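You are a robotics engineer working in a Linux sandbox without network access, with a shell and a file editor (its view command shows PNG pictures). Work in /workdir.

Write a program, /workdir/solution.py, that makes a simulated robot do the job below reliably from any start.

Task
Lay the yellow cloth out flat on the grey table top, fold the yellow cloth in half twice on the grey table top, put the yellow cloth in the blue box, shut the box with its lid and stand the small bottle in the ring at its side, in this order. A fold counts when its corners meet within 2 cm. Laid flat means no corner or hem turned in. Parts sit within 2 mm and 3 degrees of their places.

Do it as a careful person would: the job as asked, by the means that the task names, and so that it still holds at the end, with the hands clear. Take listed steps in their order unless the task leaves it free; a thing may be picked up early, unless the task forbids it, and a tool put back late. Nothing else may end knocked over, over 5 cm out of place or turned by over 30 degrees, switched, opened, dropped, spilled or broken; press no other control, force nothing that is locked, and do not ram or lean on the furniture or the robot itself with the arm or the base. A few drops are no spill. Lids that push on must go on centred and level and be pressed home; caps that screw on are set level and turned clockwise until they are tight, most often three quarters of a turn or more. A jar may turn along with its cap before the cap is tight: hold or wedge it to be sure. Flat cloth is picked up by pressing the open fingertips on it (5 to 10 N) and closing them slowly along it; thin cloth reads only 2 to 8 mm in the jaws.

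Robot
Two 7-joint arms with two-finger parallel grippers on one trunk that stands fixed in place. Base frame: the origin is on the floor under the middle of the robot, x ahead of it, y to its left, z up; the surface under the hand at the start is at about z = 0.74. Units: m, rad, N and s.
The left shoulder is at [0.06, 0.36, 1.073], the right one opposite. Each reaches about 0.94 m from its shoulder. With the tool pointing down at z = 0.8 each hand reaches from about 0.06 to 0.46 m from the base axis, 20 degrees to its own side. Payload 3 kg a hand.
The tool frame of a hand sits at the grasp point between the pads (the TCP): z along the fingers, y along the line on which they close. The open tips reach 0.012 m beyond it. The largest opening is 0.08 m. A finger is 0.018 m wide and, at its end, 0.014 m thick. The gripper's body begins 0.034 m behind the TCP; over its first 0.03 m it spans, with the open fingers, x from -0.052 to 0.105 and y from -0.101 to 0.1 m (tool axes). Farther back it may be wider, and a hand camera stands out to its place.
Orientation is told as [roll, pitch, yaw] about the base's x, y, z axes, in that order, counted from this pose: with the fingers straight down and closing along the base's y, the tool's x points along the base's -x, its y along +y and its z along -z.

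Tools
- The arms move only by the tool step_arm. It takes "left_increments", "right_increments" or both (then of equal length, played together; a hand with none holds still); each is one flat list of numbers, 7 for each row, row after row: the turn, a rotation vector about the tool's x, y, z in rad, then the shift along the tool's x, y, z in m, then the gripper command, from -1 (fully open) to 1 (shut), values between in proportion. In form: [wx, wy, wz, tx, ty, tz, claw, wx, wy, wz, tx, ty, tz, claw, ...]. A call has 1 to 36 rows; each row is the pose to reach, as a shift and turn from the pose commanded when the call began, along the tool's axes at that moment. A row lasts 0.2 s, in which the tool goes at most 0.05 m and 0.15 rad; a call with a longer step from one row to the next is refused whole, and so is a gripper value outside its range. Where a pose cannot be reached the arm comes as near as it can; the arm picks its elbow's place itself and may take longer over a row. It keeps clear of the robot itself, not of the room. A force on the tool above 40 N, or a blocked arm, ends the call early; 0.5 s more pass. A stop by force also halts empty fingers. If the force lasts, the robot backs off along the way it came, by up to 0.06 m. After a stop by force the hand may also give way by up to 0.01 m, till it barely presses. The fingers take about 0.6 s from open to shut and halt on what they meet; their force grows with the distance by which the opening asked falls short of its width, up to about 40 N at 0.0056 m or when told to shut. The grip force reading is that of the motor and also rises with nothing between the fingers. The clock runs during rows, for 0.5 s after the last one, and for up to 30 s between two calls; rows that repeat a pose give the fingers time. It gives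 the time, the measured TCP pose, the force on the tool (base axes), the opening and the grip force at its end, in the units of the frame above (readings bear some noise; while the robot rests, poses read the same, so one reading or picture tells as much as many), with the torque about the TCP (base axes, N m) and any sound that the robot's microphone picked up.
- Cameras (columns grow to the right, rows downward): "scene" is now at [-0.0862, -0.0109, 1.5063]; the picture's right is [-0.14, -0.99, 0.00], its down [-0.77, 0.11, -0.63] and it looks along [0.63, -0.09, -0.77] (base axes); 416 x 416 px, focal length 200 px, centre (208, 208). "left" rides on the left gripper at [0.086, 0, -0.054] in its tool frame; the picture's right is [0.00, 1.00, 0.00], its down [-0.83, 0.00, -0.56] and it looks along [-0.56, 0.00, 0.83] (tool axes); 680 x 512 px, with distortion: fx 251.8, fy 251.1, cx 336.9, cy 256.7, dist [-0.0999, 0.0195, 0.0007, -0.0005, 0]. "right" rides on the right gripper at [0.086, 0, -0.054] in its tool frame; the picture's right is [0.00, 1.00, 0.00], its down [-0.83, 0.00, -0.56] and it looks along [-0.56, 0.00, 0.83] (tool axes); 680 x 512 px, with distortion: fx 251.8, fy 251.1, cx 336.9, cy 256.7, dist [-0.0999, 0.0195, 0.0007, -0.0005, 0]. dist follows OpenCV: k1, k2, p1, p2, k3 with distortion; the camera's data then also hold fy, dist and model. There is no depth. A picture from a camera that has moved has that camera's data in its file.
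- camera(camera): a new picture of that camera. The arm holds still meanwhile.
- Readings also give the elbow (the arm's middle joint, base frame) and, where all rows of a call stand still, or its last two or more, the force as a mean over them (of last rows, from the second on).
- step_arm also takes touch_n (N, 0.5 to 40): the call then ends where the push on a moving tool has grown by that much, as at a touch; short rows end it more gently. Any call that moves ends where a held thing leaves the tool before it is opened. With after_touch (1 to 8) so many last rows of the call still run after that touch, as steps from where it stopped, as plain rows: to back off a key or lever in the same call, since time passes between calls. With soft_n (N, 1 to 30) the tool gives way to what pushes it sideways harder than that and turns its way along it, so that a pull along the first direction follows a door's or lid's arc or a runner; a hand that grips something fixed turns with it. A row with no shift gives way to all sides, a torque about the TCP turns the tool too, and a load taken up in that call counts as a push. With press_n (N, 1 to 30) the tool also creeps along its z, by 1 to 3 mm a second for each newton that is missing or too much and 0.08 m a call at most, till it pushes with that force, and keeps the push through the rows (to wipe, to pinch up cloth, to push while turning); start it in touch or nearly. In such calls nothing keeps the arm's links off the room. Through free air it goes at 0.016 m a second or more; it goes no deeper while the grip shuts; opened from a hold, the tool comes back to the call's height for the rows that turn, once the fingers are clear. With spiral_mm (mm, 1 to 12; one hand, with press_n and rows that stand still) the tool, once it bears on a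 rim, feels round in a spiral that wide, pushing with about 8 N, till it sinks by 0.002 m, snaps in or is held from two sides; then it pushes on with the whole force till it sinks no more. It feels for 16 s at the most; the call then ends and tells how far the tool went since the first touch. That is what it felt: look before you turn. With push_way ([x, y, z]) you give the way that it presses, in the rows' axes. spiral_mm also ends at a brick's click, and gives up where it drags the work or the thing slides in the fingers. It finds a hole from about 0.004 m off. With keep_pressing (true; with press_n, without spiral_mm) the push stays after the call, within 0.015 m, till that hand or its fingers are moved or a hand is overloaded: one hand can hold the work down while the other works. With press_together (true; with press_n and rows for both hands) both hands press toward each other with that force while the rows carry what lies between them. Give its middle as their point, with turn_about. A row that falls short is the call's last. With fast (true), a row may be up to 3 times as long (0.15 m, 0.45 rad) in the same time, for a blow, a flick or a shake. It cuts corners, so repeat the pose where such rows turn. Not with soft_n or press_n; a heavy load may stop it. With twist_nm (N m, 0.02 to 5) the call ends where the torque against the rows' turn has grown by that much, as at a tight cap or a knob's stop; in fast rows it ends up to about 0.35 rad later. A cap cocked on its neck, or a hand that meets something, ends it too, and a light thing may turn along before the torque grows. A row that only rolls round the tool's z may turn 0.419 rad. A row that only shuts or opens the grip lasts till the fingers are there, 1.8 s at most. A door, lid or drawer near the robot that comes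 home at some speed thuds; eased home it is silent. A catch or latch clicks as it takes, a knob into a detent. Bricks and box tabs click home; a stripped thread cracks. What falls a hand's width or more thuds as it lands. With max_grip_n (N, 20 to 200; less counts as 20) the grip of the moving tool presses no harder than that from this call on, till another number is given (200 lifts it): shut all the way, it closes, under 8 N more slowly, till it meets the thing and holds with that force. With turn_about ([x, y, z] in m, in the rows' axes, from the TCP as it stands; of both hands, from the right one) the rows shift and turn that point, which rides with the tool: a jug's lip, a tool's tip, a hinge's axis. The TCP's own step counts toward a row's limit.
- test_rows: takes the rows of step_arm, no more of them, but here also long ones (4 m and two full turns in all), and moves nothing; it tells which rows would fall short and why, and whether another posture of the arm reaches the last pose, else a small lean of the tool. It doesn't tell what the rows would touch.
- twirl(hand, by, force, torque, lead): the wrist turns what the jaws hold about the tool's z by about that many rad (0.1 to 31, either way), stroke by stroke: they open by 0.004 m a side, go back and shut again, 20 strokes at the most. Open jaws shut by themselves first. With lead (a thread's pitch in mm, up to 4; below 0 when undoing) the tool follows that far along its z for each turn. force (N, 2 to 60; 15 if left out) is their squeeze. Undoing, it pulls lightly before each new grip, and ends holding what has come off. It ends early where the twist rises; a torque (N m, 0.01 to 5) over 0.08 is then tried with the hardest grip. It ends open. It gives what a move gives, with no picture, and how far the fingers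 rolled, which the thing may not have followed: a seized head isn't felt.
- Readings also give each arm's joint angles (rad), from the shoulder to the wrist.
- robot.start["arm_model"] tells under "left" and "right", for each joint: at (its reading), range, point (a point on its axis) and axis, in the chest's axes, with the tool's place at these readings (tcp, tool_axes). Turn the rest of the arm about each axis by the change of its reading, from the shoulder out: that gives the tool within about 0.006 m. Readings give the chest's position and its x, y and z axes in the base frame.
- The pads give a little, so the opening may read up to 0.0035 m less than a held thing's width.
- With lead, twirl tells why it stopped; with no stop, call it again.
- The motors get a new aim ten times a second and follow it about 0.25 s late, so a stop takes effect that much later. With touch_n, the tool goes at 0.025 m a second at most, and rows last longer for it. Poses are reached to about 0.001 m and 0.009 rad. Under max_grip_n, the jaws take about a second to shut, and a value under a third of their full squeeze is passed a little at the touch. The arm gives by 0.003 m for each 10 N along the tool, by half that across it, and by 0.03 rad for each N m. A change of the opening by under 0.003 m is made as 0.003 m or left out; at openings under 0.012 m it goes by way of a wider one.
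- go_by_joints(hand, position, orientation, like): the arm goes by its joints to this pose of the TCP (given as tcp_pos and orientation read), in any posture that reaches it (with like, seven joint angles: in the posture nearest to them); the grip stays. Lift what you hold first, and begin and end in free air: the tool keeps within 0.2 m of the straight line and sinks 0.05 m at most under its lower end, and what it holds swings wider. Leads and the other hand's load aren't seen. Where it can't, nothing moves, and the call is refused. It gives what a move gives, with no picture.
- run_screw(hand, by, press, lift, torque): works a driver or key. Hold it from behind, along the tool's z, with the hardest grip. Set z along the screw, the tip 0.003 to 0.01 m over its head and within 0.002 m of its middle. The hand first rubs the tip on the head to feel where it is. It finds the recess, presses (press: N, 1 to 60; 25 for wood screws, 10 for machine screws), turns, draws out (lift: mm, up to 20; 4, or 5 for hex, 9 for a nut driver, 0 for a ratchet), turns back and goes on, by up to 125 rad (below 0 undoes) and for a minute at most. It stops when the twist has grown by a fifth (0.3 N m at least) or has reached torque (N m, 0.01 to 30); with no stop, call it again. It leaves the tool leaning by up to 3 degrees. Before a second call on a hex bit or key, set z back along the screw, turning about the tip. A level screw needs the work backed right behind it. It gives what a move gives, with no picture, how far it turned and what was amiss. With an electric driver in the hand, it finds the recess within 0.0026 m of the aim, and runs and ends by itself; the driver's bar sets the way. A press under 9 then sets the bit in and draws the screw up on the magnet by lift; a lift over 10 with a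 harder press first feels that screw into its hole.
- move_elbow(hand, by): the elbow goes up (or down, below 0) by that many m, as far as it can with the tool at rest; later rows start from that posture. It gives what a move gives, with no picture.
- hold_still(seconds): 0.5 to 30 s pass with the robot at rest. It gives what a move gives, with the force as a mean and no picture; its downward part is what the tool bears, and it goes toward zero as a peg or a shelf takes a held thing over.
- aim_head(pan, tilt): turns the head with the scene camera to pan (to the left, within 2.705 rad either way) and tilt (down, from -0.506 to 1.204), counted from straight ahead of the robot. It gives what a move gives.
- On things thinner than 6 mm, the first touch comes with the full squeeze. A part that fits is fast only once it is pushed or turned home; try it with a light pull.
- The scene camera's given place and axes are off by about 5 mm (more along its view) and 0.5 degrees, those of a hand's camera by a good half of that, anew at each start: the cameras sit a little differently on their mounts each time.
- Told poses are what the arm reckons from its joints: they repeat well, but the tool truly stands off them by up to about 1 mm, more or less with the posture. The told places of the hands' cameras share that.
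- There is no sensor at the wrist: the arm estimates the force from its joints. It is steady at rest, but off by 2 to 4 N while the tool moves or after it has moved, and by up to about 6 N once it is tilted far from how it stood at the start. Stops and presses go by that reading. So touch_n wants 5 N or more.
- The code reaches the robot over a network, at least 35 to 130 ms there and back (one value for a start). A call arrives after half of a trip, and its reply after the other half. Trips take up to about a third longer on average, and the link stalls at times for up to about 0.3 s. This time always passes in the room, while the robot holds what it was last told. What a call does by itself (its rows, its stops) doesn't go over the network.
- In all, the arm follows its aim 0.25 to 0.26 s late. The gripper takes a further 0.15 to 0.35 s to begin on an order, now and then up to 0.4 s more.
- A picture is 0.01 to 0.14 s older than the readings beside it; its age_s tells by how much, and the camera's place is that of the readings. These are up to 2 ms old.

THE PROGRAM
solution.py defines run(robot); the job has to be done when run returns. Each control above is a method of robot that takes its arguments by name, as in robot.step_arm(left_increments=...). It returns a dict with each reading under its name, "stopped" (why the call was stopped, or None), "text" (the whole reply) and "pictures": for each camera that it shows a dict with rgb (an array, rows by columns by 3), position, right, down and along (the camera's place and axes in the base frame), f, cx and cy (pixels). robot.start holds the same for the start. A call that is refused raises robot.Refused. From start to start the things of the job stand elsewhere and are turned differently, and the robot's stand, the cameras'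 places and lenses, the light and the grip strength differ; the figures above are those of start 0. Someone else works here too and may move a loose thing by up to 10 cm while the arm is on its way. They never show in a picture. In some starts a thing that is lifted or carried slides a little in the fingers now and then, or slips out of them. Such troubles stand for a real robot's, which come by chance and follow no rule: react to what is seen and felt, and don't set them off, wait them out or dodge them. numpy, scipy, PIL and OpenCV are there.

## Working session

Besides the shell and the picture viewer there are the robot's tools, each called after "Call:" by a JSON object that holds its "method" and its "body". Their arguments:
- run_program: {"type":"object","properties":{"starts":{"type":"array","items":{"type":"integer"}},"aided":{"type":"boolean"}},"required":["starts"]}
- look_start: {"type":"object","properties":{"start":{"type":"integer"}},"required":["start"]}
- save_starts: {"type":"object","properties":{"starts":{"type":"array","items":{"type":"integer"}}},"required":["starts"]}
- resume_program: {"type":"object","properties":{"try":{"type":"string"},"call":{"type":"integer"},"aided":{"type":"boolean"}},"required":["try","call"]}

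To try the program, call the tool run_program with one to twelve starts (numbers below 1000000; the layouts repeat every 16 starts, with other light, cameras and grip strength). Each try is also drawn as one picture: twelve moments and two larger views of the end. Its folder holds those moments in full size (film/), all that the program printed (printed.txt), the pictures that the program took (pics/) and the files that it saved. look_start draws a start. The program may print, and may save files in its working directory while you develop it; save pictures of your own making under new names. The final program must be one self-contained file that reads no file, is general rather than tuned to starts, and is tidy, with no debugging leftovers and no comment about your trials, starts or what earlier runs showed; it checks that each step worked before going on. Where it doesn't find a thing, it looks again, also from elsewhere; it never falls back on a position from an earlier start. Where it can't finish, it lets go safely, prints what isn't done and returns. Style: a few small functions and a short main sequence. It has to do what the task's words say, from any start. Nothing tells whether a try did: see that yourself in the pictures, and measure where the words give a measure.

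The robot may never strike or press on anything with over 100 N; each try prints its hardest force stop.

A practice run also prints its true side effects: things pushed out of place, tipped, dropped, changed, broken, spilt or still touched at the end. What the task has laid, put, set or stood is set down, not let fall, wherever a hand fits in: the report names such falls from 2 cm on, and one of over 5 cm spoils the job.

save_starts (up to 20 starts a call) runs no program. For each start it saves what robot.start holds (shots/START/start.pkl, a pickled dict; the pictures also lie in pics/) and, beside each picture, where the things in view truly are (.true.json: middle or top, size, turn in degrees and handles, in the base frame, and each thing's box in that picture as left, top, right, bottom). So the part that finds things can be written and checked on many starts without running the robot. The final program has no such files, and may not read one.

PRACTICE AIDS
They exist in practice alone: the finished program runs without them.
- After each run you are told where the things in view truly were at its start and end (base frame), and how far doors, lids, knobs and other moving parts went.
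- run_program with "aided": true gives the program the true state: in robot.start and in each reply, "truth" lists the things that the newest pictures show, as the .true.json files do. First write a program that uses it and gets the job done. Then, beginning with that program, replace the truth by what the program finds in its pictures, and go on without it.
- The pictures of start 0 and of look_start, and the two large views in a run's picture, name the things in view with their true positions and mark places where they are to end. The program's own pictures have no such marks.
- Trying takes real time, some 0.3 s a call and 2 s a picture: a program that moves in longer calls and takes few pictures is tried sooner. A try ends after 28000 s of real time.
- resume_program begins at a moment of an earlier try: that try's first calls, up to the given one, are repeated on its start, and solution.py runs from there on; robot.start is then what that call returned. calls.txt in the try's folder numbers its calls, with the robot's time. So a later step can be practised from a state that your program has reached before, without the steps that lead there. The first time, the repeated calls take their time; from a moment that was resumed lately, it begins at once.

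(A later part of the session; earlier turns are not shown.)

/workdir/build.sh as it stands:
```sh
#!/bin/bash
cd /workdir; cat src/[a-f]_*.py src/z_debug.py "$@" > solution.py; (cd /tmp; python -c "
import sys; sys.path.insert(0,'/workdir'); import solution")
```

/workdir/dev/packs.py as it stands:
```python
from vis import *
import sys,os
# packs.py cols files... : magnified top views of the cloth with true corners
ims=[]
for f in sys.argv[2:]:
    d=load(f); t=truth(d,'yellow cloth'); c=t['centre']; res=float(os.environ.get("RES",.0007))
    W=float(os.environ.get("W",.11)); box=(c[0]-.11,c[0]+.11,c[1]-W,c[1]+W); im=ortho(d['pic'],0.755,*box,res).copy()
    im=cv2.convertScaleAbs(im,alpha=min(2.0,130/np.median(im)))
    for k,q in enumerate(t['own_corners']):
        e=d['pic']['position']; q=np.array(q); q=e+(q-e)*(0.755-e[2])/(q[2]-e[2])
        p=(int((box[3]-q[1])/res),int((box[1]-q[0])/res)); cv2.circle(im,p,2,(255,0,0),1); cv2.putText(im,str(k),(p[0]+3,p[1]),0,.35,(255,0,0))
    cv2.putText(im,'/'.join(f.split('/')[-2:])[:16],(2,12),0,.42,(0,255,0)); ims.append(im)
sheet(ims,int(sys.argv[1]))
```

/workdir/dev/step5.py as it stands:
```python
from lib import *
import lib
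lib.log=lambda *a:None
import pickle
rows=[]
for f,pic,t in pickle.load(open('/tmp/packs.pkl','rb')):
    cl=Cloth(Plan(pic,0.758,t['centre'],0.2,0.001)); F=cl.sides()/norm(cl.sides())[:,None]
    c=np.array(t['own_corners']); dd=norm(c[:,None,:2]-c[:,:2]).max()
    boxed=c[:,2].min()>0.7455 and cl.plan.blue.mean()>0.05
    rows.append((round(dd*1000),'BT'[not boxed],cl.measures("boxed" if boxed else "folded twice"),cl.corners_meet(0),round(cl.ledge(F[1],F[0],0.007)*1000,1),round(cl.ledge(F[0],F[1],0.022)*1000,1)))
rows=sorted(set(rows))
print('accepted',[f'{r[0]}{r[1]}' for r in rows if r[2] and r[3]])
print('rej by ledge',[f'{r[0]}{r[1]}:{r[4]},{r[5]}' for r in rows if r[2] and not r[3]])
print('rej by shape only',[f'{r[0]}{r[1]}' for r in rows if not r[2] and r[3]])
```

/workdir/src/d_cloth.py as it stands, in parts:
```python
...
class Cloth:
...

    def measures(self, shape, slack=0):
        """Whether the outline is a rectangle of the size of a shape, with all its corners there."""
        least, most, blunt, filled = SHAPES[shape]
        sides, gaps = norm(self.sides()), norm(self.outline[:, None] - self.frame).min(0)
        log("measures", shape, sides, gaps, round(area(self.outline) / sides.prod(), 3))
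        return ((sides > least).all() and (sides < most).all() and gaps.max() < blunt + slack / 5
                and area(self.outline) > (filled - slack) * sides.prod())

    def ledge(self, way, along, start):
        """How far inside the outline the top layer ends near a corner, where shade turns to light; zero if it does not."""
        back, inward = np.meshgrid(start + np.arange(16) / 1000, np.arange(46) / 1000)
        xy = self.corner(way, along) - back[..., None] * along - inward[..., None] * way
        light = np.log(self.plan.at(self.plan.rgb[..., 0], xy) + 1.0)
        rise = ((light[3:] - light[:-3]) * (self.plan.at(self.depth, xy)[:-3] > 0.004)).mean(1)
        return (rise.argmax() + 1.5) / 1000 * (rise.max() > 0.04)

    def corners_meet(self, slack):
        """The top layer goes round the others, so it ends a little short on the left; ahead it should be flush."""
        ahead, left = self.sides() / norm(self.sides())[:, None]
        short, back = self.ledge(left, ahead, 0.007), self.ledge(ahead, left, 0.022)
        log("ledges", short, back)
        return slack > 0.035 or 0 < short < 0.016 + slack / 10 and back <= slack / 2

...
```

Call:
{"method": "run_program", "body": {"starts": [24], "aided": true}}

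```text
start 24: the program ran to its end; ended at 203 s after 86 calls; force stops 0; side effects: none; picture: runs/113_start24/film.png
truly, at the start (base frame, m): yellow cloth middle [0.511, -0.365, 0.758], its own corners [[0.486, -0.366, 0.743], [0.488, -0.493, 0.746], [0.536, -0.462, 0.763], [0.599, -0.304, 0.743]], 37% lying open; grey table top top [0.647, -0.153, 0.74], turned 90.0 degrees; cloth box top [0.462, -0.658, 0.744], turned 132.0 degrees; blue box middle [0.45, -0.644, 0.762], turned 132.0 degrees; blue lid middle [0.832, -0.706, 0.757], turned -79.0 degrees; small bottle middle [0.651, -0.712, 0.787], turned -26.0 degrees; folded orange t-shirt middle [0.499, -0.115, 0.771], turned -89.0 degrees; folded orange t-shirt middle [0.502, -0.111, 0.75], turned -91.0 degrees
truly, at the end (base frame, m): yellow cloth middle [0.533, -0.386, 0.747], its own corners [[0.381, -0.381, 0.743], [0.446, -0.492, 0.743], [0.697, -0.468, 0.743], [0.627, -0.27, 0.743]], 77% lying open; grey table top top [0.647, -0.153, 0.74], turned 90.0 degrees; cloth box top [0.462, -0.658, 0.744], turned 132.0 degrees; blue box middle [0.45, -0.644, 0.762], turned 132.0 degrees; blue lid middle [0.832, -0.706, 0.757], turned -79.0 degrees; small bottle middle [0.651, -0.712, 0.787], turned -26.0 degrees; orange t-shirt middle [0.524, 0.284, 0.766], its own corners (two of the hem, then the upper outer ends) [[0.542, 0.276, 0.741], [0.508, 0.335, 0.741], [0.486, 0.371, 0.745], [0.59, 0.211, 0.741]], the middle of its top edge [0.524, 0.399, 0.741], 24% lying open; folded orange t-shirt middle [0.499, -0.115, 0.771], turned -89.0 degrees; folded orange t-shirt middle [0.502, -0.111, 0.75], turned -91.0 degrees
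```

```bash
cd /workdir; grep RES runs/113_start24/log.txt
```

```text
RES 0 first 0.0053 3.5 24.8
RES 0 max200 0.0053 4.0 26.0
RES 0 1mm 0.0053 3.8 32.1
RES 0 1mm-0 0.0053 4.1 38.3
RES 0 max25 0.0053 3.0 39.5
RES what was held left the fingers
RES 1 first 0.0059 7.7 64.8
RES 1 1mm 0.0059 8.2 71.0
RES 1 1mm-0 0.0059 7.9 77.2
RES 1 max25 0.0059 8.1 78.3
RES 1 max200 0.0059 8.4 79.5
RES 1 lifted 0.0046 4.7 80.7
RES 2 first 0.004 22.0 99.7
RES 2 lifted 0.004 21.8 100.9
RES 3 first 0.0073 6.8 123.9
RES 3 max200 0.0073 6.6 125.1
RES 3 1mm 0.0073 6.5 131.4
RES 3 1mm-0 0.0073 6.8 137.6
RES 3 max25 0.0073 6.9 138.7
RES 3 lifted 0.0056 3.3 139.9
RES 4 first 0.0066 7.8 163.9
RES 4 1mm 0.0066 7.4 170.1
RES 4 1mm-0 0.0066 7.6 176.3
RES 4 max25 0.0066 7.4 177.5
RES 4 max200 0.0066 7.6 178.7
RES 4 lifted 0.0063 6.2 179.9
RES 5 first 0.0043 21.8 198.3
RES 5 lifted 0.0043 21.9 199.5
```

```bash
cd /workdir; python - <<'E'
def sub(f,a,b):
    s=open(f).read(); assert a in s,(f,a); open(f,'w').write(s.replace(a,b))
D='src/d_cloth.py'
sub(D,"def ledge(self, way, along, start):","def ledge(self, way, along, start, margin):")
sub(D,"[:-3] > 0.004)).mean(1)","[:-3] > margin)).mean(1)")
sub(D,"self.ledge(left, ahead, 0.007), self.ledge(ahead, left, 0.022)","self.ledge(left, ahead, 0.009, 0.006), self.ledge(ahead, left, 0.022, 0.004)")
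E
cd dev; sed -i 's/F\[0\],0.007)/F[0],0.009,0.006)/; s/F\[1\],0.022)/F[1],0.022,0.004)/' step5.py; python step5.py; cd ..; ./build.sh
```

```text
accepted ['12T', '12T', '13B', '13T', '13T', '14B', '14T', '15B', '15B', '16B', '16B', '16T', '16T', '16T', '17B', '17B', '17T', '17T', '18B', '18T', '18T', '19B', '20T', '22B', '22T', '25B', '28B', '30B', '44B', '53B']
rej by ledge ['17T:16.5,0.0', '18T:12.5,5.5', '21T:15.5,6.5', '21T:17.5,5.5', '22T:21.5,0.0', '23T:14.5,8.5', '23T:19.5,0.0', '23T:20.5,0.0', '25B:16.5,0.0', '25T:0.0,5.5', '26B:19.5,4.5', '27B:24.5,0.0', '29T:25.5,0.0', '31T:21.5,0.0', '34B:30.5,0.0', '35B:0.0,0.0', '43B:0.0,0.0', '52B:0.0,0.0', '55B:0.0,0.0']
rej by shape only ['18T', '18T', '18T', '23T', '28T', '31T', '38T', '55T']
```

Call:
{"method": "run_program", "body": {"starts": [25,26,27,28,31,33,34,35,36,38], "aided": true}}

```text
start 25: the program ran to its end; ended at 2068 s after 947 calls; force stops 0; side effects: none; picture: runs/114_start25/film.png
truly, at the start (base frame, m): yellow cloth middle [0.488, -0.363, 0.758], its own corners [[0.465, -0.372, 0.743], [0.411, -0.449, 0.762], [0.557, -0.471, 0.744], [0.579, -0.287, 0.743]], 39% lying open; grey table top top [0.597, -0.153, 0.74], turned 90.0 degrees; cloth box top [0.392, -0.692, 0.744], turned -88.0 degrees; blue box middle [0.392, -0.71, 0.762], turned -88.0 degrees; blue lid middle [0.755, -0.495, 0.757], turned -115.0 degrees; small bottle middle [0.655, -0.713, 0.787], turned -141.0 degrees; folded orange t-shirt middle [0.449, -0.115, 0.771], turned -89.0 degrees; folded orange t-shirt middle [0.452, -0.11, 0.75], turned -91.0 degrees; orange t-shirt middle [0.474, 0.284, 0.766], its own corners (two of the hem, then the upper outer ends) [[0.492, 0.277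, 0.741], [0.458, 0.335, 0.741], [0.436, 0.371, 0.745], [0.54, 0.211, 0.741]], the middle of its top edge [0.474, 0.399, 0.741], 24% lying open
truly, at the end (base frame, m): yellow cloth middle [0.394, -0.686, 0.756], its own corners [[0.458, -0.616, 0.754], [0.453, -0.611, 0.764], [0.452, -0.625, 0.767], [0.455, -0.617, 0.748]], 27% lying open; grey table top top [0.597, -0.153, 0.74], turned 90.0 degrees; cloth box top [0.392, -0.692, 0.744], turned -88.0 degrees; blue box middle [0.393, -0.711, 0.762], turned -88.0 degrees; blue lid middle [0.392, -0.691, 0.796], turned -178.0 degrees; small bottle middle [0.342, -0.806, 0.791], turned -145.0 degrees; orange t-shirt middle [0.474, 0.284, 0.766], its own corners (two of the hem, then the upper outer ends) [[0.492, 0.277, 0.741], [0.458, 0.335, 0.741], [0.436, 0.371, 0.745], [0.54, 0.211, 0.741]], the middle of its top edge [0.474, 0.399, 0.741], 24% lying open; folded orange t-shirt middle [0.449, -0.115, 0.771], turned -89.0 degrees; folded orange t-shirt middle [0.452, -0.11, 0.75], turned -91.0 degrees
box_cloth: what was held left the fingers
box_cloth: the pinch caught no cloth
box_cloth: the pinch caught no cloth
box_cloth: the pinch caught no cloth
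shut_box: the thing is no longer where it was seen
shut_box: what was held left the fingers
All done.

start 26: the program ran to its end; ended at 904 s after 443 calls; force stops 0; side effects: none; picture: runs/114_start26/film.png
truly, at the start (base frame, m): yellow cloth middle [0.596, -0.358, 0.758], its own corners [[0.572, -0.369, 0.742], [0.519, -0.45, 0.768], [0.665, -0.46, 0.743], [0.684, -0.279, 0.743]], 39% lying open; grey table top top [0.647, -0.153, 0.74], turned 90.0 degrees; cloth box top [0.41, -0.735, 0.744], turned -97.0 degrees; blue box middle [0.408, -0.753, 0.762], turned -97.0 degrees; blue lid middle [0.773, -0.619, 0.757], turned 19.0 degrees; small bottle middle [0.559, -0.732, 0.787], turned 6.0 degrees; folded orange t-shirt middle [0.499, -0.115, 0.771], turned -89.0 degrees; folded orange t-shirt middle [0.502, -0.11, 0.75], turned -91.0 degrees; orange t-shirt middle [0.524, 0.284, 0.766], its own corners (two of the hem, then the upper outer ends) [[0.542, 0.277, 0.741], [0.508, 0.335, 0.741], [0.486, 0.371, 0.745], [0.59, 0.211, 0.741]], the middle of its top edge [0.524, 0.399, 0.741], 24% lying open
truly, at the end (base frame, m): yellow cloth middle [0.415, -0.729, 0.756], its own corners [[0.483, -0.681, 0.77], [0.486, -0.672, 0.748], [0.489, -0.671, 0.754], [0.49, -0.667, 0.761]], 26% lying open; grey table top top [0.647, -0.153, 0.74], turned 90.0 degrees; cloth box top [0.41, -0.734, 0.744], turned -98.0 degrees; blue box middle [0.407, -0.752, 0.762], turned -98.0 degrees; blue lid middle [0.409, -0.734, 0.796], turned -8.0 degrees; small bottle middle [0.34, -0.836, 0.791], turned 10.0 degrees; orange t-shirt middle [0.524, 0.284, 0.766], its own corners (two of the hem, then the upper outer ends) [[0.542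, 0.277, 0.741], [0.508, 0.335, 0.741], [0.486, 0.371, 0.745], [0.59, 0.211, 0.741]], the middle of its top edge [0.524, 0.399, 0.741], 24% lying open; folded orange t-shirt middle [0.491, -0.113, 0.771], turned -87.0 degrees; folded orange t-shirt middle [0.493, -0.109, 0.75], turned -90.0 degrees
box_cloth: what was held left the fingers
box_cloth: the pinch caught no cloth
box_cloth: the pinch caught no cloth
All done.

start 27: the program ran to its end; ended at 552 s after 269 calls; force stops 0; side effects: none; picture: runs/114_start27/film.png
truly, at the start (base frame, m): yellow cloth middle [0.515, -0.414, 0.756], its own corners [[0.49, -0.421, 0.742], [0.518, -0.537, 0.744], [0.591, -0.512, 0.743], [0.595, -0.34, 0.743]], 42% lying open; grey table top top [0.597, -0.153, 0.74], turned 90.0 degrees; cloth box top [0.373, -0.67, 0.744], turned -90.0 degrees; blue box middle [0.373, -0.689, 0.762], turned -90.0 degrees; blue lid middle [0.637, -0.72, 0.757], turned -139.0 degrees; small bottle middle [0.359, -0.841, 0.787], turned -95.0 degrees; folded orange t-shirt middle [0.449, -0.115, 0.771], turned -89.0 degrees; folded orange t-shirt middle [0.452, -0.11, 0.75], turned -91.0 degrees; orange t-shirt middle [0.474, 0.284, 0.766], its own corners (two of the hem, then the upper outer ends) [[0.492, 0.277, 0.741], [0.458, 0.335, 0.741], [0.436, 0.371, 0.745], [0.54, 0.211, 0.741]], the middle of its top edge [0.474, 0.399, 0.741], 24% lying open
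truly, at the end (base frame, m): yellow cloth middle [0.373, -0.667, 0.756], its own corners [[0.438, -0.602, 0.747], [0.434, -0.591, 0.753], [0.432, -0.591, 0.761], [0.427, -0.603, 0.766]], 26% lying open; grey table top top [0.597, -0.153, 0.74], turned 90.0 degrees; cloth box top [0.373, -0.671, 0.744], turned -90.0 degrees; blue box middle [0.373, -0.689, 0.762], turned -90.0 degrees; blue lid middle [0.373, -0.671, 0.796], turned 179.0 degrees; small bottle middle [0.318, -0.782, 0.791], turned -95.0 degrees; orange t-shirt middle [0.474, 0.284, 0.766], its own corners (two of the hem, then the upper outer ends) [[0.492, 0.277, 0.741], [0.458, 0.335, 0.741], [0.436, 0.371, 0.745], [0.54, 0.211, 0.741]], the middle of its top edge [0.474, 0.399, 0.741], 24% lying open; folded orange t-shirt middle [0.446, -0.115, 0.771], turned -88.0 degrees; folded orange t-shirt middle [0.449, -0.111, 0.75], turned -91.0 degrees
box_cloth: what was held left the fingers
All done.

start 28: the program ran to its end; ended at 2573 s after 1123 calls; force stops 0; side effects: none; picture: runs/114_start28/film.png
truly, at the start (base frame, m): yellow cloth middle [0.563, -0.373, 0.756], its own corners [[0.538, -0.378, 0.742], [0.55, -0.5, 0.745], [0.629, -0.478, 0.743], [0.65, -0.287, 0.743]], 41% lying open; grey table top top [0.647, -0.153, 0.74], turned 90.0 degrees; cloth box top [0.484, -0.71, 0.744], turned -89.0 degrees; blue box middle [0.484, -0.728, 0.762], turned -89.0 degrees; blue lid middle [0.754, -0.56, 0.757], turned -27.0 degrees; small bottle middle [0.685, -0.728, 0.787], turned -130.0 degrees; folded orange t-shirt middle [0.499, -0.115, 0.771], turned -89.0 degrees; folded orange t-shirt middle [0.502, -0.11, 0.75], turned -91.0 degrees; orange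 t-shirt middle [0.524, 0.284, 0.766], its own corners (two of the hem, then the upper outer ends) [[0.542, 0.277, 0.741], [0.508, 0.335, 0.741], [0.486, 0.371, 0.745], [0.59, 0.211, 0.741]], the middle of its top edge [0.524, 0.399, 0.741], 24% lying open
truly, at the end (base frame, m): yellow cloth middle [0.486, -0.698, 0.758], its own corners [[0.544, -0.625, 0.758], [0.543, -0.635, 0.765], [0.553, -0.638, 0.747], [0.548, -0.63, 0.753]], 24% lying open; grey table top top [0.647, -0.153, 0.74], turned 90.0 degrees; cloth box top [0.484, -0.71, 0.744], turned -89.0 degrees; blue box middle [0.484, -0.728, 0.762], turned -89.0 degrees; blue lid middle [0.483, -0.709, 0.796], turned -89.0 degrees; small bottle middle [0.43, -0.822, 0.791], turned -130.0 degrees; orange t-shirt middle [0.524, 0.284, 0.766], its own corners (two of the hem, then the upper outer ends) [[0.542, 0.277, 0.741], [0.508, 0.335, 0.741], [0.486, 0.371, 0.745], [0.59, 0.211, 0.741]], the middle of its top edge [0.524, 0.399, 0.741], 24% lying open; folded orange t-shirt middle [0.493, -0.115, 0.771], turned -89.0 degrees; folded orange t-shirt middle [0.497, -0.111, 0.75], turned -92.0 degrees
box_cloth: what was held left the fingers
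box_cloth: the pinch caught no cloth
box_cloth: what was held left the fingers
box_cloth: what was held left the fingers
box_cloth: what was held left the fingers
box_cloth: what was held left the fingers
box_cloth: what was held left the fingers
box_cloth: the pinch caught no cloth
box_cloth: what was held left the fingers
box_cloth: the pinch caught no cloth
All done.

start 31: the program ran to its end; ended at 1102 s after 530 calls; force stops 0; side effects: none; picture: runs/114_start31/film.png
truly, at the start (base frame, m): yellow cloth middle [0.52, -0.421, 0.755], its own corners [[0.496, -0.432, 0.742], [0.525, -0.547, 0.745], [0.624, -0.51, 0.752], [0.592, -0.338, 0.743]], 44% lying open; grey table top top [0.647, -0.153, 0.74], turned 90.0 degrees; cloth box top [0.427, -0.774, 0.744], turned -179.0 degrees; blue box middle [0.408, -0.775, 0.762], turned -179.0 degrees; blue lid middle [0.643, -0.573, 0.757], turned -90.0 degrees; small bottle middle [0.694, -0.749, 0.787], turned 85.0 degrees; folded orange t-shirt middle [0.499, -0.115, 0.771], turned -89.0 degrees; folded orange t-shirt middle [0.502, -0.11, 0.75], turned -91.0 degrees
truly, at the end (base frame, m): yellow cloth middle [0.427, -0.773, 0.756], its own corners [[0.483, -0.695, 0.758], [0.483, -0.707, 0.764], [0.49, -0.706, 0.748], [0.48, -0.7, 0.752]], 26% lying open; grey table top top [0.647, -0.153, 0.74], turned 90.0 degrees; cloth box top [0.427, -0.775, 0.744], turned -179.0 degrees; blue box middle [0.408, -0.775, 0.762], turned -179.0 degrees; blue lid middle [0.426, -0.775, 0.796], turned -89.0 degrees; small bottle middle [0.315, -0.721, 0.791], turned 85.0 degrees; orange t-shirt middle [0.524, 0.284, 0.766], its own corners (two of the hem, then the upper outer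 ends) [[0.542, 0.277, 0.741], [0.508, 0.335, 0.741], [0.486, 0.371, 0.745], [0.59, 0.211, 0.741]], the middle of its top edge [0.524, 0.399, 0.741], 24% lying open; folded orange t-shirt middle [0.499, -0.115, 0.771], turned -89.0 degrees; folded orange t-shirt middle [0.502, -0.11, 0.75], turned -91.0 degrees
box_cloth: the pinch caught no cloth
All done.

start 33: the program ran to its end; ended at 2038 s after 955 calls; force stops 0; side effects: none; picture: runs/114_start33/film.png
truly, at the start (base frame, m): yellow cloth middle [0.488, -0.363, 0.758], its own corners [[0.465, -0.372, 0.743], [0.411, -0.449, 0.762], [0.557, -0.471, 0.744], [0.579, -0.287, 0.743]], 39% lying open; grey table top top [0.597, -0.153, 0.74], turned 90.0 degrees; cloth box top [0.382, -0.667, 0.744], turned -94.0 degrees; blue box middle [0.381, -0.685, 0.762], turned -94.0 degrees; blue lid middle [0.738, -0.51, 0.757], turned 63.0 degrees; small bottle middle [0.55, -0.825, 0.787], turned -90.0 degrees; folded orange t-shirt middle [0.449, -0.115, 0.771], turned -89.0 degrees; folded orange t-shirt middle [0.452, -0.11, 0.75], turned -91.0 degrees; orange t-shirt middle [0.474, 0.284, 0.766], its own corners (two of the hem, then the upper outer ends) [[0.492, 0.277, 0.741], [0.458, 0.335, 0.741], [0.436, 0.371, 0.745], [0.54, 0.211, 0.741]], the middle of its top edge [0.474, 0.399, 0.741], 24% lying open
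truly, at the end (base frame, m): yellow cloth middle [0.385, -0.67, 0.756], its own corners [[0.445, -0.616, 0.77], [0.453, -0.608, 0.747], [0.457, -0.608, 0.754], [0.449, -0.602, 0.761]], 26% lying open; grey table top top [0.597, -0.153, 0.74], turned 90.0 degrees; cloth box top [0.383, -0.667, 0.744], turned -93.0 degrees; blue box middle [0.382, -0.686, 0.762], turned -93.0 degrees; blue lid middle [0.383, -0.667, 0.796], turned -4.0 degrees; small bottle middle [0.322, -0.775, 0.791], turned -90.0 degrees; orange t-shirt middle [0.474, 0.284, 0.766], its own corners (two of the hem, then the upper outer ends) [[0.492, 0.277, 0.741], [0.458, 0.335, 0.741], [0.436, 0.371, 0.745], [0.54, 0.211, 0.741]], the middle of its top edge [0.474, 0.399, 0.741], 24% lying open; folded orange t-shirt middle [0.445, -0.115, 0.771], turned -89.0 degrees; folded orange t-shirt middle [0.448, -0.111, 0.75], turned -92.0 degrees
box_cloth: the cloth is not where it should be
All done.

start 34: the program ran to its end; ended at 1834 s after 830 calls; force stops 0; side effects: none; picture: runs/114_start34/film.png
truly, at the start (base frame, m): yellow cloth middle [0.575, -0.395, 0.758], its own corners [[0.553, -0.398, 0.743], [0.521, -0.511, 0.746], [0.656, -0.467, 0.744], [0.678, -0.355, 0.743]], 37% lying open; grey table top top [0.647, -0.153, 0.74], turned 90.0 degrees; cloth box top [0.422, -0.613, 0.744], turned -88.0 degrees; blue box middle [0.423, -0.631, 0.762], turned -88.0 degrees; blue lid middle [0.817, -0.675, 0.757], turned 21.0 degrees; small bottle middle [0.567, -0.757, 0.787], turned 131.0 degrees; folded orange t-shirt middle [0.499, -0.115, 0.771], turned -89.0 degrees; folded orange t-shirt middle [0.502, -0.111, 0.75], turned -91.0 degrees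; orange t-shirt middle [0.524, 0.284, 0.766], its own corners (two of the hem, then the upper outer ends) [[0.542, 0.276, 0.741], [0.508, 0.335, 0.741], [0.486, 0.371, 0.745], [0.59, 0.211, 0.741]], the middle of its top edge [0.524, 0.399, 0.741], 24% lying open
truly, at the end (base frame, m): yellow cloth middle [0.426, -0.607, 0.756], its own corners [[0.495, -0.543, 0.756], [0.488, -0.533, 0.763], [0.49, -0.549, 0.766], [0.491, -0.547, 0.75]], 26% lying open; grey table top top [0.647, -0.153, 0.74], turned 90.0 degrees; cloth box top [0.422, -0.613, 0.744], turned -88.0 degrees; blue box middle [0.423, -0.632, 0.762], turned -88.0 degrees; blue lid middle [0.422, -0.614, 0.796], turned -178.0 degrees; small bottle middle [0.371, -0.727, 0.791], turned 131.0 degrees; orange t-shirt middle [0.524, 0.284, 0.766], its own corners (two of the hem, then the upper outer ends) [[0.542, 0.276, 0.741], [0.508, 0.335, 0.741], [0.486, 0.371, 0.745], [0.59, 0.211, 0.741]], the middle of its top edge [0.524, 0.399, 0.741], 24% lying open; folded orange t-shirt middle [0.499, -0.115, 0.771], turned -89.0 degrees; folded orange t-shirt middle [0.502, -0.111, 0.75], turned -91.0 degrees
box_cloth: the pinch caught no cloth
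box_cloth: the pinch caught no cloth
box_cloth: the pinch caught no cloth
box_cloth: the cloth is not where it should be
box_cloth: the pinch caught no cloth
All done.

start 35: the program ran to its end; ended at 431 s after 226 calls; force stops 0; side effects: none; picture: runs/114_start35/film.png
truly, at the start (base frame, m): yellow cloth middle [0.538, -0.363, 0.758], its own corners [[0.515, -0.372, 0.743], [0.461, -0.449, 0.762], [0.607, -0.471, 0.744], [0.629, -0.287, 0.743]], 39% lying open; grey table top top [0.647, -0.153, 0.74], turned 90.0 degrees; cloth box top [0.438, -0.69, 0.744], turned 82.0 degrees; blue box middle [0.44, -0.671, 0.762], turned 82.0 degrees; blue lid middle [0.754, -0.641, 0.757], turned -69.0 degrees; small bottle middle [0.646, -0.792, 0.787], turned -4.0 degrees; folded orange t-shirt middle [0.499, -0.115, 0.771], turned -89.0 degrees; folded orange t-shirt middle [0.502, -0.11, 0.75], turned -91.0 degrees
truly, at the end (base frame, m): yellow cloth middle [0.442, -0.685, 0.756], its own corners [[0.516, -0.642, 0.765], [0.517, -0.623, 0.759], [0.516, -0.627, 0.753], [0.513, -0.63, 0.747]], 26% lying open; grey table top top [0.647, -0.153, 0.74], turned 90.0 degrees; cloth box top [0.438, -0.69, 0.744], turned 82.0 degrees; blue box middle [0.441, -0.672, 0.762], turned 82.0 degrees; blue lid middle [0.439, -0.69, 0.796], turned -98.0 degrees; small bottle middle [0.508, -0.588, 0.791], turned -4.0 degrees; orange t-shirt middle [0.524, 0.284, 0.766], its own corners (two of the hem, then the upper outer ends) [[0.542, 0.277, 0.741], [0.508, 0.335, 0.741], [0.486, 0.371, 0.745], [0.59, 0.211, 0.741]], the middle of its top edge [0.524, 0.399, 0.741], 24% lying open; folded orange t-shirt middle [0.499, -0.115, 0.771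], turned -89.0 degrees; folded orange t-shirt middle [0.502, -0.11, 0.75], turned -91.0 degrees
box_cloth: what was held left the fingers
All done.

start 36: the program ran to its end; ended at 1643 s after 761 calls; force stops 0; side effects: none; picture: runs/114_start36/film.png
truly, at the start (base frame, m): yellow cloth middle [0.488, -0.363, 0.758], its own corners [[0.465, -0.372, 0.743], [0.411, -0.449, 0.762], [0.557, -0.471, 0.744], [0.579, -0.287, 0.743]], 39% lying open; grey table top top [0.597, -0.153, 0.74], turned 90.0 degrees; cloth box top [0.375, -0.588, 0.744], turned -82.0 degrees; blue box middle [0.377, -0.606, 0.762], turned -82.0 degrees; blue lid middle [0.612, -0.602, 0.757], turned 88.0 degrees; small bottle middle [0.464, -0.783, 0.787], turned -41.0 degrees; folded orange t-shirt middle [0.449, -0.115, 0.771], turned -89.0 degrees; folded orange t-shirt middle [0.452, -0.11, 0.75], turned -91.0 degrees
truly, at the end (base frame, m): yellow cloth middle [0.376, -0.584, 0.758], its own corners [[0.433, -0.51, 0.755], [0.428, -0.507, 0.764], [0.426, -0.52, 0.767], [0.428, -0.51, 0.747]], 25% lying open; grey table top top [0.597, -0.153, 0.74], turned 90.0 degrees; cloth box top [0.375, -0.588, 0.744], turned -82.0 degrees; blue box middle [0.378, -0.606, 0.762], turned -82.0 degrees; blue lid middle [0.374, -0.588, 0.796], turned 98.0 degrees; small bottle middle [0.337, -0.706, 0.791], turned -41.0 degrees; orange t-shirt middle [0.474, 0.284, 0.766], its own corners (two of the hem, then the upper outer ends) [[0.492, 0.277, 0.741], [0.458, 0.335, 0.741], [0.436, 0.371, 0.745], [0.54, 0.211, 0.741]], the middle of its top edge [0.474, 0.399, 0.741], 24% lying open; folded orange t-shirt middle [0.447, -0.115, 0.771], turned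 -89.0 degrees; folded orange t-shirt middle [0.45, -0.111, 0.75], turned -91.0 degrees
box_cloth: what was held left the fingers
box_cloth: what was held left the fingers
box_cloth: what was held left the fingers
shut_box: the thing has moved
All done.

start 38: the program ran to its end; ended at 1364 s after 635 calls; force stops 0; side effects: none; picture: runs/114_start38/film.png
truly, at the start (base frame, m): yellow cloth middle [0.561, -0.359, 0.755], its own corners [[0.536, -0.366, 0.742], [0.566, -0.482, 0.744], [0.647, -0.455, 0.743], [0.639, -0.285, 0.743]], 43% lying open; grey table top top [0.647, -0.153, 0.74], turned 90.0 degrees; cloth box top [0.421, -0.675, 0.744], turned -91.0 degrees; blue box middle [0.42, -0.693, 0.762], turned -91.0 degrees; blue lid middle [0.723, -0.606, 0.757], turned 79.0 degrees; small bottle middle [0.581, -0.799, 0.787], turned -104.0 degrees; folded orange t-shirt middle [0.499, -0.115, 0.771], turned -89.0 degrees; folded orange t-shirt middle [0.502, -0.11, 0.75], turned -91.0 degrees; filament spool middle [-0.17, -0.723, 0.881], turned -112.0 degrees; orange t-shirt middle [0.524, 0.284, 0.766], its own corners (two of the hem, then the upper outer ends) [[0.542, 0.277, 0.741], [0.508, 0.335, 0.741], [0.486, 0.371, 0.745], [0.59, 0.211, 0.741]], the middle of its top edge [0.524, 0.399, 0.741], 24% lying open
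truly, at the end (base frame, m): yellow cloth middle [0.421, -0.669, 0.756], its own corners [[0.488, -0.602, 0.752], [0.491, -0.606, 0.748], [0.485, -0.616, 0.767], [0.486, -0.6, 0.759]], 26% lying open; grey table top top [0.647, -0.153, 0.74], turned 90.0 degrees; cloth box top [0.421, -0.675, 0.744], turned -91.0 degrees; blue box middle [0.421, -0.694, 0.762], turned -91.0 degrees; blue lid middle [0.422, -0.675, 0.796], turned 90.0 degrees; small bottle middle [0.365, -0.786, 0.791], turned -104.0 degrees; orange t-shirt middle [0.524, 0.284, 0.766], its own corners (two of the hem, then the upper outer ends) [[0.542, 0.277, 0.741], [0.508, 0.335, 0.741], [0.486, 0.371, 0.745], [0.59, 0.211, 0.741]], the middle of its top edge [0.524, 0.399, 0.741], 24% lying open; folded orange t-shirt middle [0.498, -0.115, 0.771], turned -89.0 degrees; folded orange t-shirt middle [0.501, -0.111, 0.75], turned -91.0 degrees
box_cloth: what was held left the fingers
box_cloth: the cloth is not where it should be
box_cloth: what was held left the fingers
box_cloth: what was held left the fingers
box_cloth: what was held left the fingers
box_cloth: what was held left the fingers
box_cloth: what was held left the fingers
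box_cloth: what was held left the fingers
All done.
```

```bash
cd /workdir; for s in 25 26 27 28 31 33 34 35 36 38; do echo "== $s rounds $(grep -c ^ROUND runs/114_start$s/log.txt)"; grep -E -A2 "^ROUND [12]" runs/114_start$s/log.txt | grep -E "^(ROUND|measures|ledges)" | sed -E 's/ +/ /g; s/\[ /[/g; s/0\.0//g; s/measures//; s/folded //' | awk '/^ROUND/{printf "\n"} {printf "%s ", $0}' | cut -c7-170; echo; done | grep -v '^$'
```

```text
== 25 rounds 51
1 466 STRIP 3 9  once [0.141 0.286] [058 05 078 045] 0.949 
2 492 PACK 28 [2 -14 23] [0 14 18] [0 2 11] [0 -2 3]  twice [0.148 0.147] [117 028 036 106] 0.92 
1 848 STRIP 5 17  once [0.1459 0.2833] [076 048 081 029] 0.942 
1 875 STRIP 5 13  once [0.1433 0.2787] [06 067 093 016] 0.95 
2 902 PACK 14 [-12 -5 30] [-5 8 17] [-1 3 12] [1 -3 3]  twice [0.1451 0.1425] [062 102 044 041] 0.931 ledges 085 065 
1 1173 STRIP 4 12  once [0.1442 0.284 ] [064 054 055 04 ] 0.941 
1 1195 STRIP 4 16  once [0.1433 0.2831] [047 082 031 032] 0.941 
2 1221 PACK 26 [-10 0 24] [-2 24 10] [0 -2 10] [0 2 3]  twice [0.1474 0.1543] [148 05 085 188] 0.902 
1 1478 STRIP 3 17  once [0.1443 0.2872] [075 066 083 093] 0.928 
2 1505 PACK 23 [-10 8 19] [-5 22 12] [1 2 8] [-1 -2 3]  twice [0.145 0.1501] [164 099 036 098] 0.922 
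1 1795 STRIP 3 8  once [0.1415 0.2836] [06 099 036 056] 0.96 
1 1816 STRIP 2 11  once [0.141 0.2775] [062 104 035 05 ] 0.964 
2 1842 PACK 13 [-8 -8 26] [-4 6 24] [0 2 9] [0 -2 4]  twice [0.146 0.1427] [1 046 034 052] 0.933 ledges 135  
2 1890 PACK 14 [-4 -8 27] [-4 6 24] [2 0 14] [-2 0 8]  boxed [0.1432 0.1437] [077 1 054 021] 0.934 ledges 125  
== 26 rounds 23
1 322 STRIP 8 11  once [0.1429 0.2849] [068 051 063 029] 0.968 
1 346 STRIP 1 5  once [0.1423 0.2764] [042 046 045 041] 0.963 
2 375 PACK 20 [-6 2 25] [-2 20 12] [0 0 8] [0 0 3]  twice [0.148 0.15 ] [135 18 042 045] 0.904 
1 694 STRIP 6 9  once [0.1439 0.2841] [067 055 062 035] 0.959 
1 721 STRIP 6 10  once [0.1441 0.2792] [066 061 072 036] 0.959 
2 746 PACK 14 [-2 -8 26] [3 6 17] [0 3 10] [0 -3 4]  twice [0.1482 0.1448] [113 039 053 069] 0.939 ledges 135  
2 796 PACK 15 [-4 -9 30] [2 5 21] [2 0 14] [-2 0 8]  boxed [0.1435 0.1439] [076 062 028 075] 0.944 ledges 135  
== 27 rounds 11
1 374 STRIP 5 12  once [0.1429 0.2873] [061 07 099 035] 0.943 
2 400 PACK 12 [-7 -6 22] [-4 6 18] [0 2 11] [0 -2 3]  twice [0.144 0.143] [085 05 067 054] 0.939 ledges 125  
2 447 PACK 13 [-9 -6 26] [-4 6 21] [-2 6 13] [2 -6 7]  boxed [0.1398 0.1474] [127 066 056 043] 0.914 ledges 105  
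== 28 rounds 65
1 256 STRIP 9 13  once [0.1417 0.2838] [048 036 081 071] 0.948 
2 286 PACK 14 [4 -8 22] [-2 6 14] [-4 2 9] [4 -2 3]  twice [0.146 0.142] [072 036 104 042] 0.956 ledges 125  
2 334 PACK 15 [2 -12 26] [-2 3 19] [-2 -1 13] [2 1 7]  boxed [0.16 0.128] [094 076 163 262] 0.846 
1 594 STRIP 8 11  once [0.1416 0.2836] [039 049 058 063] 0.951 
2 620 PACK 23 [0 -14 21] [-3 -12 9] [-4 10 3] [4 -10 3]  twice [0.1495 0.153 ] [101 057 192 164] 0.899 
1 873 STRIP 6 18  once [0.1434 0.2855] [067 137 022 063] 0.947 
1 1382 STRIP 8 10  once [0.1402 0.2853] [049 076 048 045] 0.957 
2 1408 PACK 25 [0 -10 26] [-6 16 9] [-2 0 8] [2 0 3]  twice [0.1502 0.151 ] [12 043 136 113] 0.898 
1 1913 STRIP 12 14  once [0.14 0.287] [058 092 071 064] 0.957 
2 1937 PACK 21 [-3 6 21] [-3 16 15] [-5 4 9] [5 -4 6]  twice [0.149 0.1479] [099 037 171 151] 0.908 
1 2383 STRIP 5 13  once [0.1418 0.286 ] [075 048 1 088] 0.946 
2 2412 PACK 10 [-6 -4 22] [-2 6 15] [-2 0 10] [2 0 3]  twice [0.1442 0.1423] [089 053 058 052] 0.942 ledges 105  
2 2462 PACK 15 [-8 -1 25] [-6 9 17] [-2 4 13] [2 -4 7]  boxed [0.1539 0.126 ] [091 044 108 185] 0.876 ledges 085  
== 31 rounds 28
1 196 STRIP 5 12  once [0.1418 0.2833] [071 06 082 047] 0.956 
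1 227 STRIP 5 8  once [0.1406 0.278 ] [044 039 099 041] 0.963 
2 254 PACK 21 [-10 6 22] [-8 18 14] [-2 2 8] [2 -2 3]  twice [0.148 0.1471] [145 098 04 171] 0.906 
1 730 STRIP 8 13  once [0.1421 0.2842] [067 055 086 045] 0.95 
1 751 STRIP 8 9  once [0.1405 0.2777] [058 061 059 045] 0.955 
2 779 PACK 22 [-10 -6 23] [-9 16 12] [-2 -1 10] [2 1 3]  twice [0.1497 0.1486] [109 129 048 115] 0.884 
1 919 STRIP 11 13  once [0.1417 0.285 ] [082 054 092 078] 0.945 
2 945 PACK 12 [0 -3 21] [0 8 14] [-6 3 9] [6 -3 5]  twice [0.144 0.142] [073 071 042 108] 0.949 ledges 105  
2 994 PACK 13 [-2 -4 24] [-2 8 18] [-5 3 12] [5 -3 8]  boxed [0.1409 0.1434] [092 063 061 097] 0.926 ledges 105  
== 33 rounds 54
1 222 STRIP 9 13  once [0.1402 0.2835] [077 047 083 018] 0.957 
1 244 STRIP 10 14  once [0.1379 0.279 ] [063 056 081 03 ] 0.961 
2 269 PACK 34 [-8 -8 20] [2 -10 9] [-6 16 3] [6 -16 3]  twice [0.1436 0.1564] [118 029 2 187] 0.895 
1 420 STRIP 5 13  once [0.1456 0.283 ] [062 069 049 073] 0.938 
2 445 PACK 30 [-14 14 25] [-10 26 10] [0 2 10] [0 -2 4]  twice [0.145 0.149] [078 036 155 108] 0.921 
1 715 STRIP 6 16  once [0.143 0.2828] [066 049 095 034] 0.95 
1 737 STRIP 7 7  once [0.145 0.2801] [072 067 135 035] 0.927 
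2 762 PACK 22 [-16 4 23] [-14 14 13] [0 4 11] [0 -4 3]  twice [0.1449 0.1439] [079 124 024 129] 0.904 
1 907 STRIP 6 19  once [0.143 0.2823] [064 065 11 036] 0.95 
1 930 STRIP 6 17  once [0.1424 0.2778] [059 076 109 029] 0.953 
1 954 STRIP 6 17  once [0.1416 0.2797] [057 083 091 024] 0.953 
2 981 PACK 20 [-14 1 23] [-9 15 14] [-1 3 10] [1 -3 4]  twice [0.149 0.1465] [122 08 038 128] 0.892 
1 1210 open 0.5 sides [32 63 272 275]  once [0.1369 0.2916] [076 128 178 132] 0.906 
1 1453 STRIP 4 17  once [0.1436 0.282 ] [083 04 076 057] 0.948 
1 1478 STRIP 5 13  once [0.1443 0.2788] [083 063 071 055] 0.945 
1 1509 STRIP 4 19  once [0.1598 0.1585] [174 146 126 067] 0.87 
1 1828 STRIP 5 10  once [0.1442 0.2826] [066 05 053 044] 0.951 
1 1850 STRIP 4 17  once [0.146 0.277] [081 121 076 036] 0.933 
2 1875 PACK 14 [-10 -6 29] [-8 8 21] [0 2 12] [0 -2 3]  twice [0.1443 0.1421] [095 036 073 043] 0.926 ledges 115  
2 1926 PACK 14 [-10 -8 30] [-6 6 21] [2 0 14] [-2 0 7]  boxed [0.1401 0.1404] [102 037 047 057] 0.943 ledges 105  
== 34 rounds 47
1 179 STRIP 6 7  once [0.1408 0.2809] [034 061 028 046] 0.966 
1 207 STRIP 5 8  once [0.14 0.2773] [054 082 026 037] 0.962 
1 229 STRIP 1 19  once [0.1433 0.2758] [047 171 077 043] 0.938 
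1 674 STRIP 12 17  once [0.1438 0.2863] [103 053 076 097] 0.925 
1 1010 STRIP 10 19  once [0.1428 0.2838] [078 048 09 031] 0.951 
1 1036 STRIP 8 20  once [0.1429 0.2783] [069 058 123 043] 0.948 
1 1068 STRIP 7 21  once [0.158 0.16 ] [19 175 125 058] 0.879 
1 1212 STRIP 9 20  once [0.1438 0.2867] [093 059 122 038] 0.935 
1 1240 STRIP 10 13  once [0.1452 0.2783] [08 069 121 041] 0.937 
2 1264 PACK 10 [-8 0 24] [-1 2 14] [-2 4 8] [2 -4 3]  twice [0.1467 0.1372] [039 056 037 108] 0.94 ledges   
1 1605 STRIP 10 11  once [0.141 0.2857] [077 04 082 019] 0.962 
1 1633 STRIP 6 8  once [0.1418 0.2781] [045 071 098 027] 0.956 
2 1658 PACK 16 [-5 -2 23] [-6 13 20] [-1 2 12] [1 -2 7]  twice [0.147 0.145] [081 126 028 05 ] 0.925 ledges 135  
2 1706 PACK 16 [-3 -4 26] [-5 12 23] [2 2 16] [-2 -2 10]  boxed [0.1393 0.1478] [096 085 048 044] 0.929 ledges 135  
== 35 rounds 9
1 251 STRIP 6 12  once [0.1412 0.2837] [07 043 067 04 ] 0.946 
2 276 PACK 15 [0 -4 21] [2 11 12] [0 2 8] [0 -2 3]  twice [0.148 0.146] [13 036 067 081] 0.929 ledges 125  
2 325 PACK 19 [2 -14 25] [2 6 19] [2 2 13] [-2 -2 7]  boxed [0.1454 0.1441] [086 083 067 12 ] 0.908 ledges 145  
== 36 rounds 41
1 297 STRIP 6 9  once [0.1414 0.2844] [063 048 076 022] 0.953 
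1 319 STRIP 6 20  once [0.1405 0.2794] [046 062 073 036] 0.952 
2 344 PACK 28 [-12 -18 25] [-13 10 15] [-1 -1 12] [1 1 3]  twice [0.147 0.149] [103 028 156 064] 0.894 
1 765 STRIP 5 17  once [0.1416 0.285 ] [067 05 116 046] 0.956 
2 791 PACK 17 [-14 -8 24] [-6 8 21] [-1 2 9] [1 -2 3]  twice [0.1459 0.1447] [071 129 039 038] 0.92 
1 1039 STRIP 7 16  once [0.1412 0.2865] [078 061 101 038] 0.956 
1 1064 STRIP 8 11  once [0.1416 0.2821] [062 06 11 047] 0.952 
2 1089 PACK 14 [-7 -2 26] [-3 10 18] [-2 4 10] [2 -4 3]  twice [0.1448 0.1453] [067 107 038 062] 0.921 
1 1413 STRIP 4 10  once [0.1425 0.2828] [058 04 077 031] 0.965 
1 1434 STRIP 3 16  once [0.1415 0.2809] [045 073 143 024] 0.957 
2 1458 PACK 14 [-12 -6 26] [-8 5 25] [0 2 12] [0 -2 3]  twice [0.145 0.143] [094 036 067 042] 0.934 ledges 135  
2 1508 PACK 12 [-4 -10 27] [-2 2 24] [2 0 15] [-2 0 7]  boxed [0.1442 0.138 ] [022 09 088 06 ] 0.92 ledges 095  
== 38 rounds 35
1 291 STRIP 5 8  once [0.1458 0.2857] [081 046 064 029] 0.956 
1 324 STRIP 2 5  once [0.1601 0.1628] [162 107 093 14 ] 0.874 
1 466 STRIP 7 16  once [0.1444 0.2871] [079 058 082 048] 0.956 
2 496 PACK 15 [-10 -6 23] [-2 8 18] [-2 2 12] [2 -2 5]  twice [0.1497 0.1464] [061 137 049 063] 0.925 
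1 1005 STRIP 7 17  once [0.145 0.29 ] [082 054 073 079] 0.946 
2 1030 PACK 15 [-6 -4 23] [2 9 12] [-3 3 7] [3 -3 3]  twice [0.147 0.146] [089 05 085 104] 0.943 ledges 115 045 
1 1180 STRIP 7 10  once [0.1454 0.2862] [074 056 069 047] 0.945 
2 1205 PACK 13 [-8 -6 24] [-2 6 17] [-2 2 9] [2 -2 5]  twice [0.147 0.148] [108 057 05 078] 0.927 ledges 125  
2 1254 PACK 17 [-4 -12 27] [-4 5 19] [-2 2 12] [2 -2 8]  boxed [0.1399 0.1461] [061 042 06 091] 0.935 ledges 135  
```

```bash
cd /workdir/dev; python f2f.py ../runs/114_* | cut -c3-; python packs.py 8 $(cat /tmp/files)
```

```text
4_start25 33 0.1272 0.06 strip R (3,9,6) L (-2,3,14) mid outer (46,-14,-33) inner (30,-36,-8) end (2,-14,23) (0,14,18) (0,2,11) d 28 0.0067
4_start25 57 0.1309 0.06 strip R (10,9,10) L (-3,4,13) mid outer (36,-18,-29) inner (47,-24,-6) end (-12,-5,30) (-5,8,17) (-1,3,12) d 13 0.0095
4_start25 78 0.1253 0.06 strip R (7,-15,8) L (-4,2,16) mid outer (42,-13,-8) inner (44,-28,-10) end (-10,0,24) (-2,24,10) (0,-2,10) d 24 0.01
4_start25 95 0.1129 0.0641 strip R (14,11,9) L (2,3,5) mid outer (41,-13,-16) inner (43,-23,6) end (-10,8,19) (-5,22,12) (1,2,8) d 14 0.0067
4_start25 115 0.1212 0.06 strip R (5,10,4) L (-2,1,5) mid outer (40,-28,-20) inner (43,-26,-3) end (-8,-8,26) (-4,6,24) (0,2,9) d 13 0.0081
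4_start26 28 0.1194 0.06 strip R (5,2,7) L (1,1,5) mid outer (49,-17,-22) inner (47,-30,-9) end (-6,2,25) (-2,20,12) (0,0,8) d 17 0.0084
4_start26 51 0.1208 0.06 strip R (5,9,9) L (0,6,5) mid outer (50,-17,-24) inner (53,-18,-9) end (-2,-8,26) (3,6,17) (0,3,10) d 14 0.0081
4_start27 27 0.1221 0.06 strip R (7,10,6) L (-2,5,14) mid outer (40,-22,-25) inner (47,-23,-1) end (-7,-6,22) (-4,6,18) (0,2,11) d 12 0.01
4_start28 22 0.1192 0.06 strip R (-6,12,16) L (-9,3,13) mid outer (54,-25,-15) inner (44,-26,1) end (4,-8,22) (-2,6,14) (-4,2,9) d 13 0.0083
4_start28 46 0.1222 0.06 strip R (-4,8,18) L (-11,-2,18) mid outer (51,-11,-2) inner (48,-28,-1) end (0,-3,21) (-4,20,3) (-4,-1,9) d 23 0.008
4_start28 91 0.1209 0.06 strip R (-6,9,20) L (-8,3,13) mid outer (55,-15,-5) inner (44,-29,0) end (0,-10,26) (-6,16,9) (-2,0,8) d 25 0.008
4_start28 119 0.1158 0.06 strip R (2,12,14) L (-13,6,14) mid outer (43,-24,-27) inner (50,-22,-5) end (-3,6,21) (-3,16,15) (-5,4,9) d 10 0.0099
4_start28 145 0.1244 0.06 strip R (6,12,9) L (-5,1,9) mid outer (45,-22,-24) inner (51,-24,1) end (-6,-4,22) (-2,6,15) (-2,0,10) d 10 0.0096
4_start31 22 0.1157 0.06 strip R (6,6,4) L (-3,4,6) mid outer (42,-18,-29) inner (48,-23,0) end (-10,6,22) (-8,18,14) (-2,2,8) d 13 0.0086
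4_start31 53 0.1222 0.06 strip R (9,1,10) L (-7,4,11) mid outer (41,-4,-15) inner (48,-15,-7) end (-10,-6,23) (-9,16,12) (-2,-1,10) d 22 0.0085
4_start31 66 0.1178 0.06 strip R (1,11,11) L (-12,6,13) mid outer (45,-21,-22) inner (50,-21,0) end (0,-3,21) (0,8,14) (-6,3,9) d 11 0.0087
4_start33 23 0.1211 0.06 strip R (10,10,6) L (-8,6,14) mid outer (39,-13,-4) inner (35,-26,4) end (-12,5,20) (-10,29,3) (-2,3,9) d 24 0.0073
4_start33 36 0.1122 0.0658 strip R (10,9,13) L (0,5,8) mid outer (47,-9,-13) inner (42,-20,13) end (-14,14,25) (-10,26,10) (0,2,10) d 12 0.0066
4_start33 57 0.1102 0.0708 strip R (6,5,5) L (-2,7,10) mid outer (47,-4,-18) inner (45,-10,10) end (-16,4,23) (-14,14,13) (0,4,11) d 9 0.008
4_start33 74 0.1229 0.06 strip R (14,11,5) L (-1,6,6) mid outer (43,-15,-16) inner (43,-23,-6) end (-14,1,23) (-9,15,14) (-1,3,10) d 14 0.008
4_start33 130 0.1218 0.06 strip R (6,16,14) L (-1,4,10) mid outer (40,-24,-22) inner (43,-26,-3) end (-10,-6,29) (-8,8,21) (0,2,12) d 14 0.0077
4_start34 81 0.1118 0.0667 strip R (5,13,9) L (-6,8,13) mid outer (40,-25,-36) inner (51,-21,0) end (-8,0,24) (-1,2,14) (-2,4,8) d 2 0.0081
4_start34 105 0.1163 0.06 strip R (3,8,4) L (-5,4,10) mid outer (49,-23,-20) inner (52,-17,-8) end (-5,-2,23) (-6,13,20) (-1,2,12) d 15 0.0081
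4_start35 22 0.1195 0.06 strip R (4,12,15) L (-5,4,15) mid outer (47,-20,-16) inner (36,-26,8) end (0,-4,21) (2,11,12) (0,2,8) d 15 0.0077
4_start36 27 0.1231 0.06 strip R (3,-20,6) L (-5,4,13) mid outer (46,-11,-13) inner (44,-25,-12) end (-12,-18,25) (-13,10,15) (-1,-1,12) d 28 0.0103
4_start36 51 0.1283 0.06 strip R (13,11,2) L (-3,5,7) mid outer (47,-5,-18) inner (44,-22,8) end (-14,-8,24) (-6,8,21) (-1,2,9) d 15 0.0069
4_start36 70 0.1277 0.06 strip R (7,9,4) L (-4,8,8) mid outer (42,-18,-27) inner (49,-23,-3) end (-7,-2,26) (-3,10,18) (-2,4,10) d 12 0.0097
4_start36 93 0.1239 0.06 strip R (7,15,2) L (0,3,11) mid outer (41,-24,-29) inner (48,-23,-11) end (-12,-6,26) (-8,5,25) (0,2,12) d 11 0.0092
4_start38 39 0.1297 0.06 strip R (12,12,5) L (-6,4,13) mid outer (47,-11,-14) inner (40,-25,12) end (-10,-6,23) (-2,8,18) (-2,2,12) d 14 0.007
4_start38 66 0.126 0.06 strip R (11,13,13) L (-5,6,5) mid outer (43,-20,-24) inner (51,-25,2) end (-6,-4,23) (2,9,12) (-3,3,7) d 13 0.0082
4_start38 79 0.127 0.06 strip R (4,10,17) L (-6,5,5) mid outer (46,-20,-24) inner (51,-23,-3) end (-8,-6,24) (-2,6,17) (-2,2,9) d 12 0.0086
```

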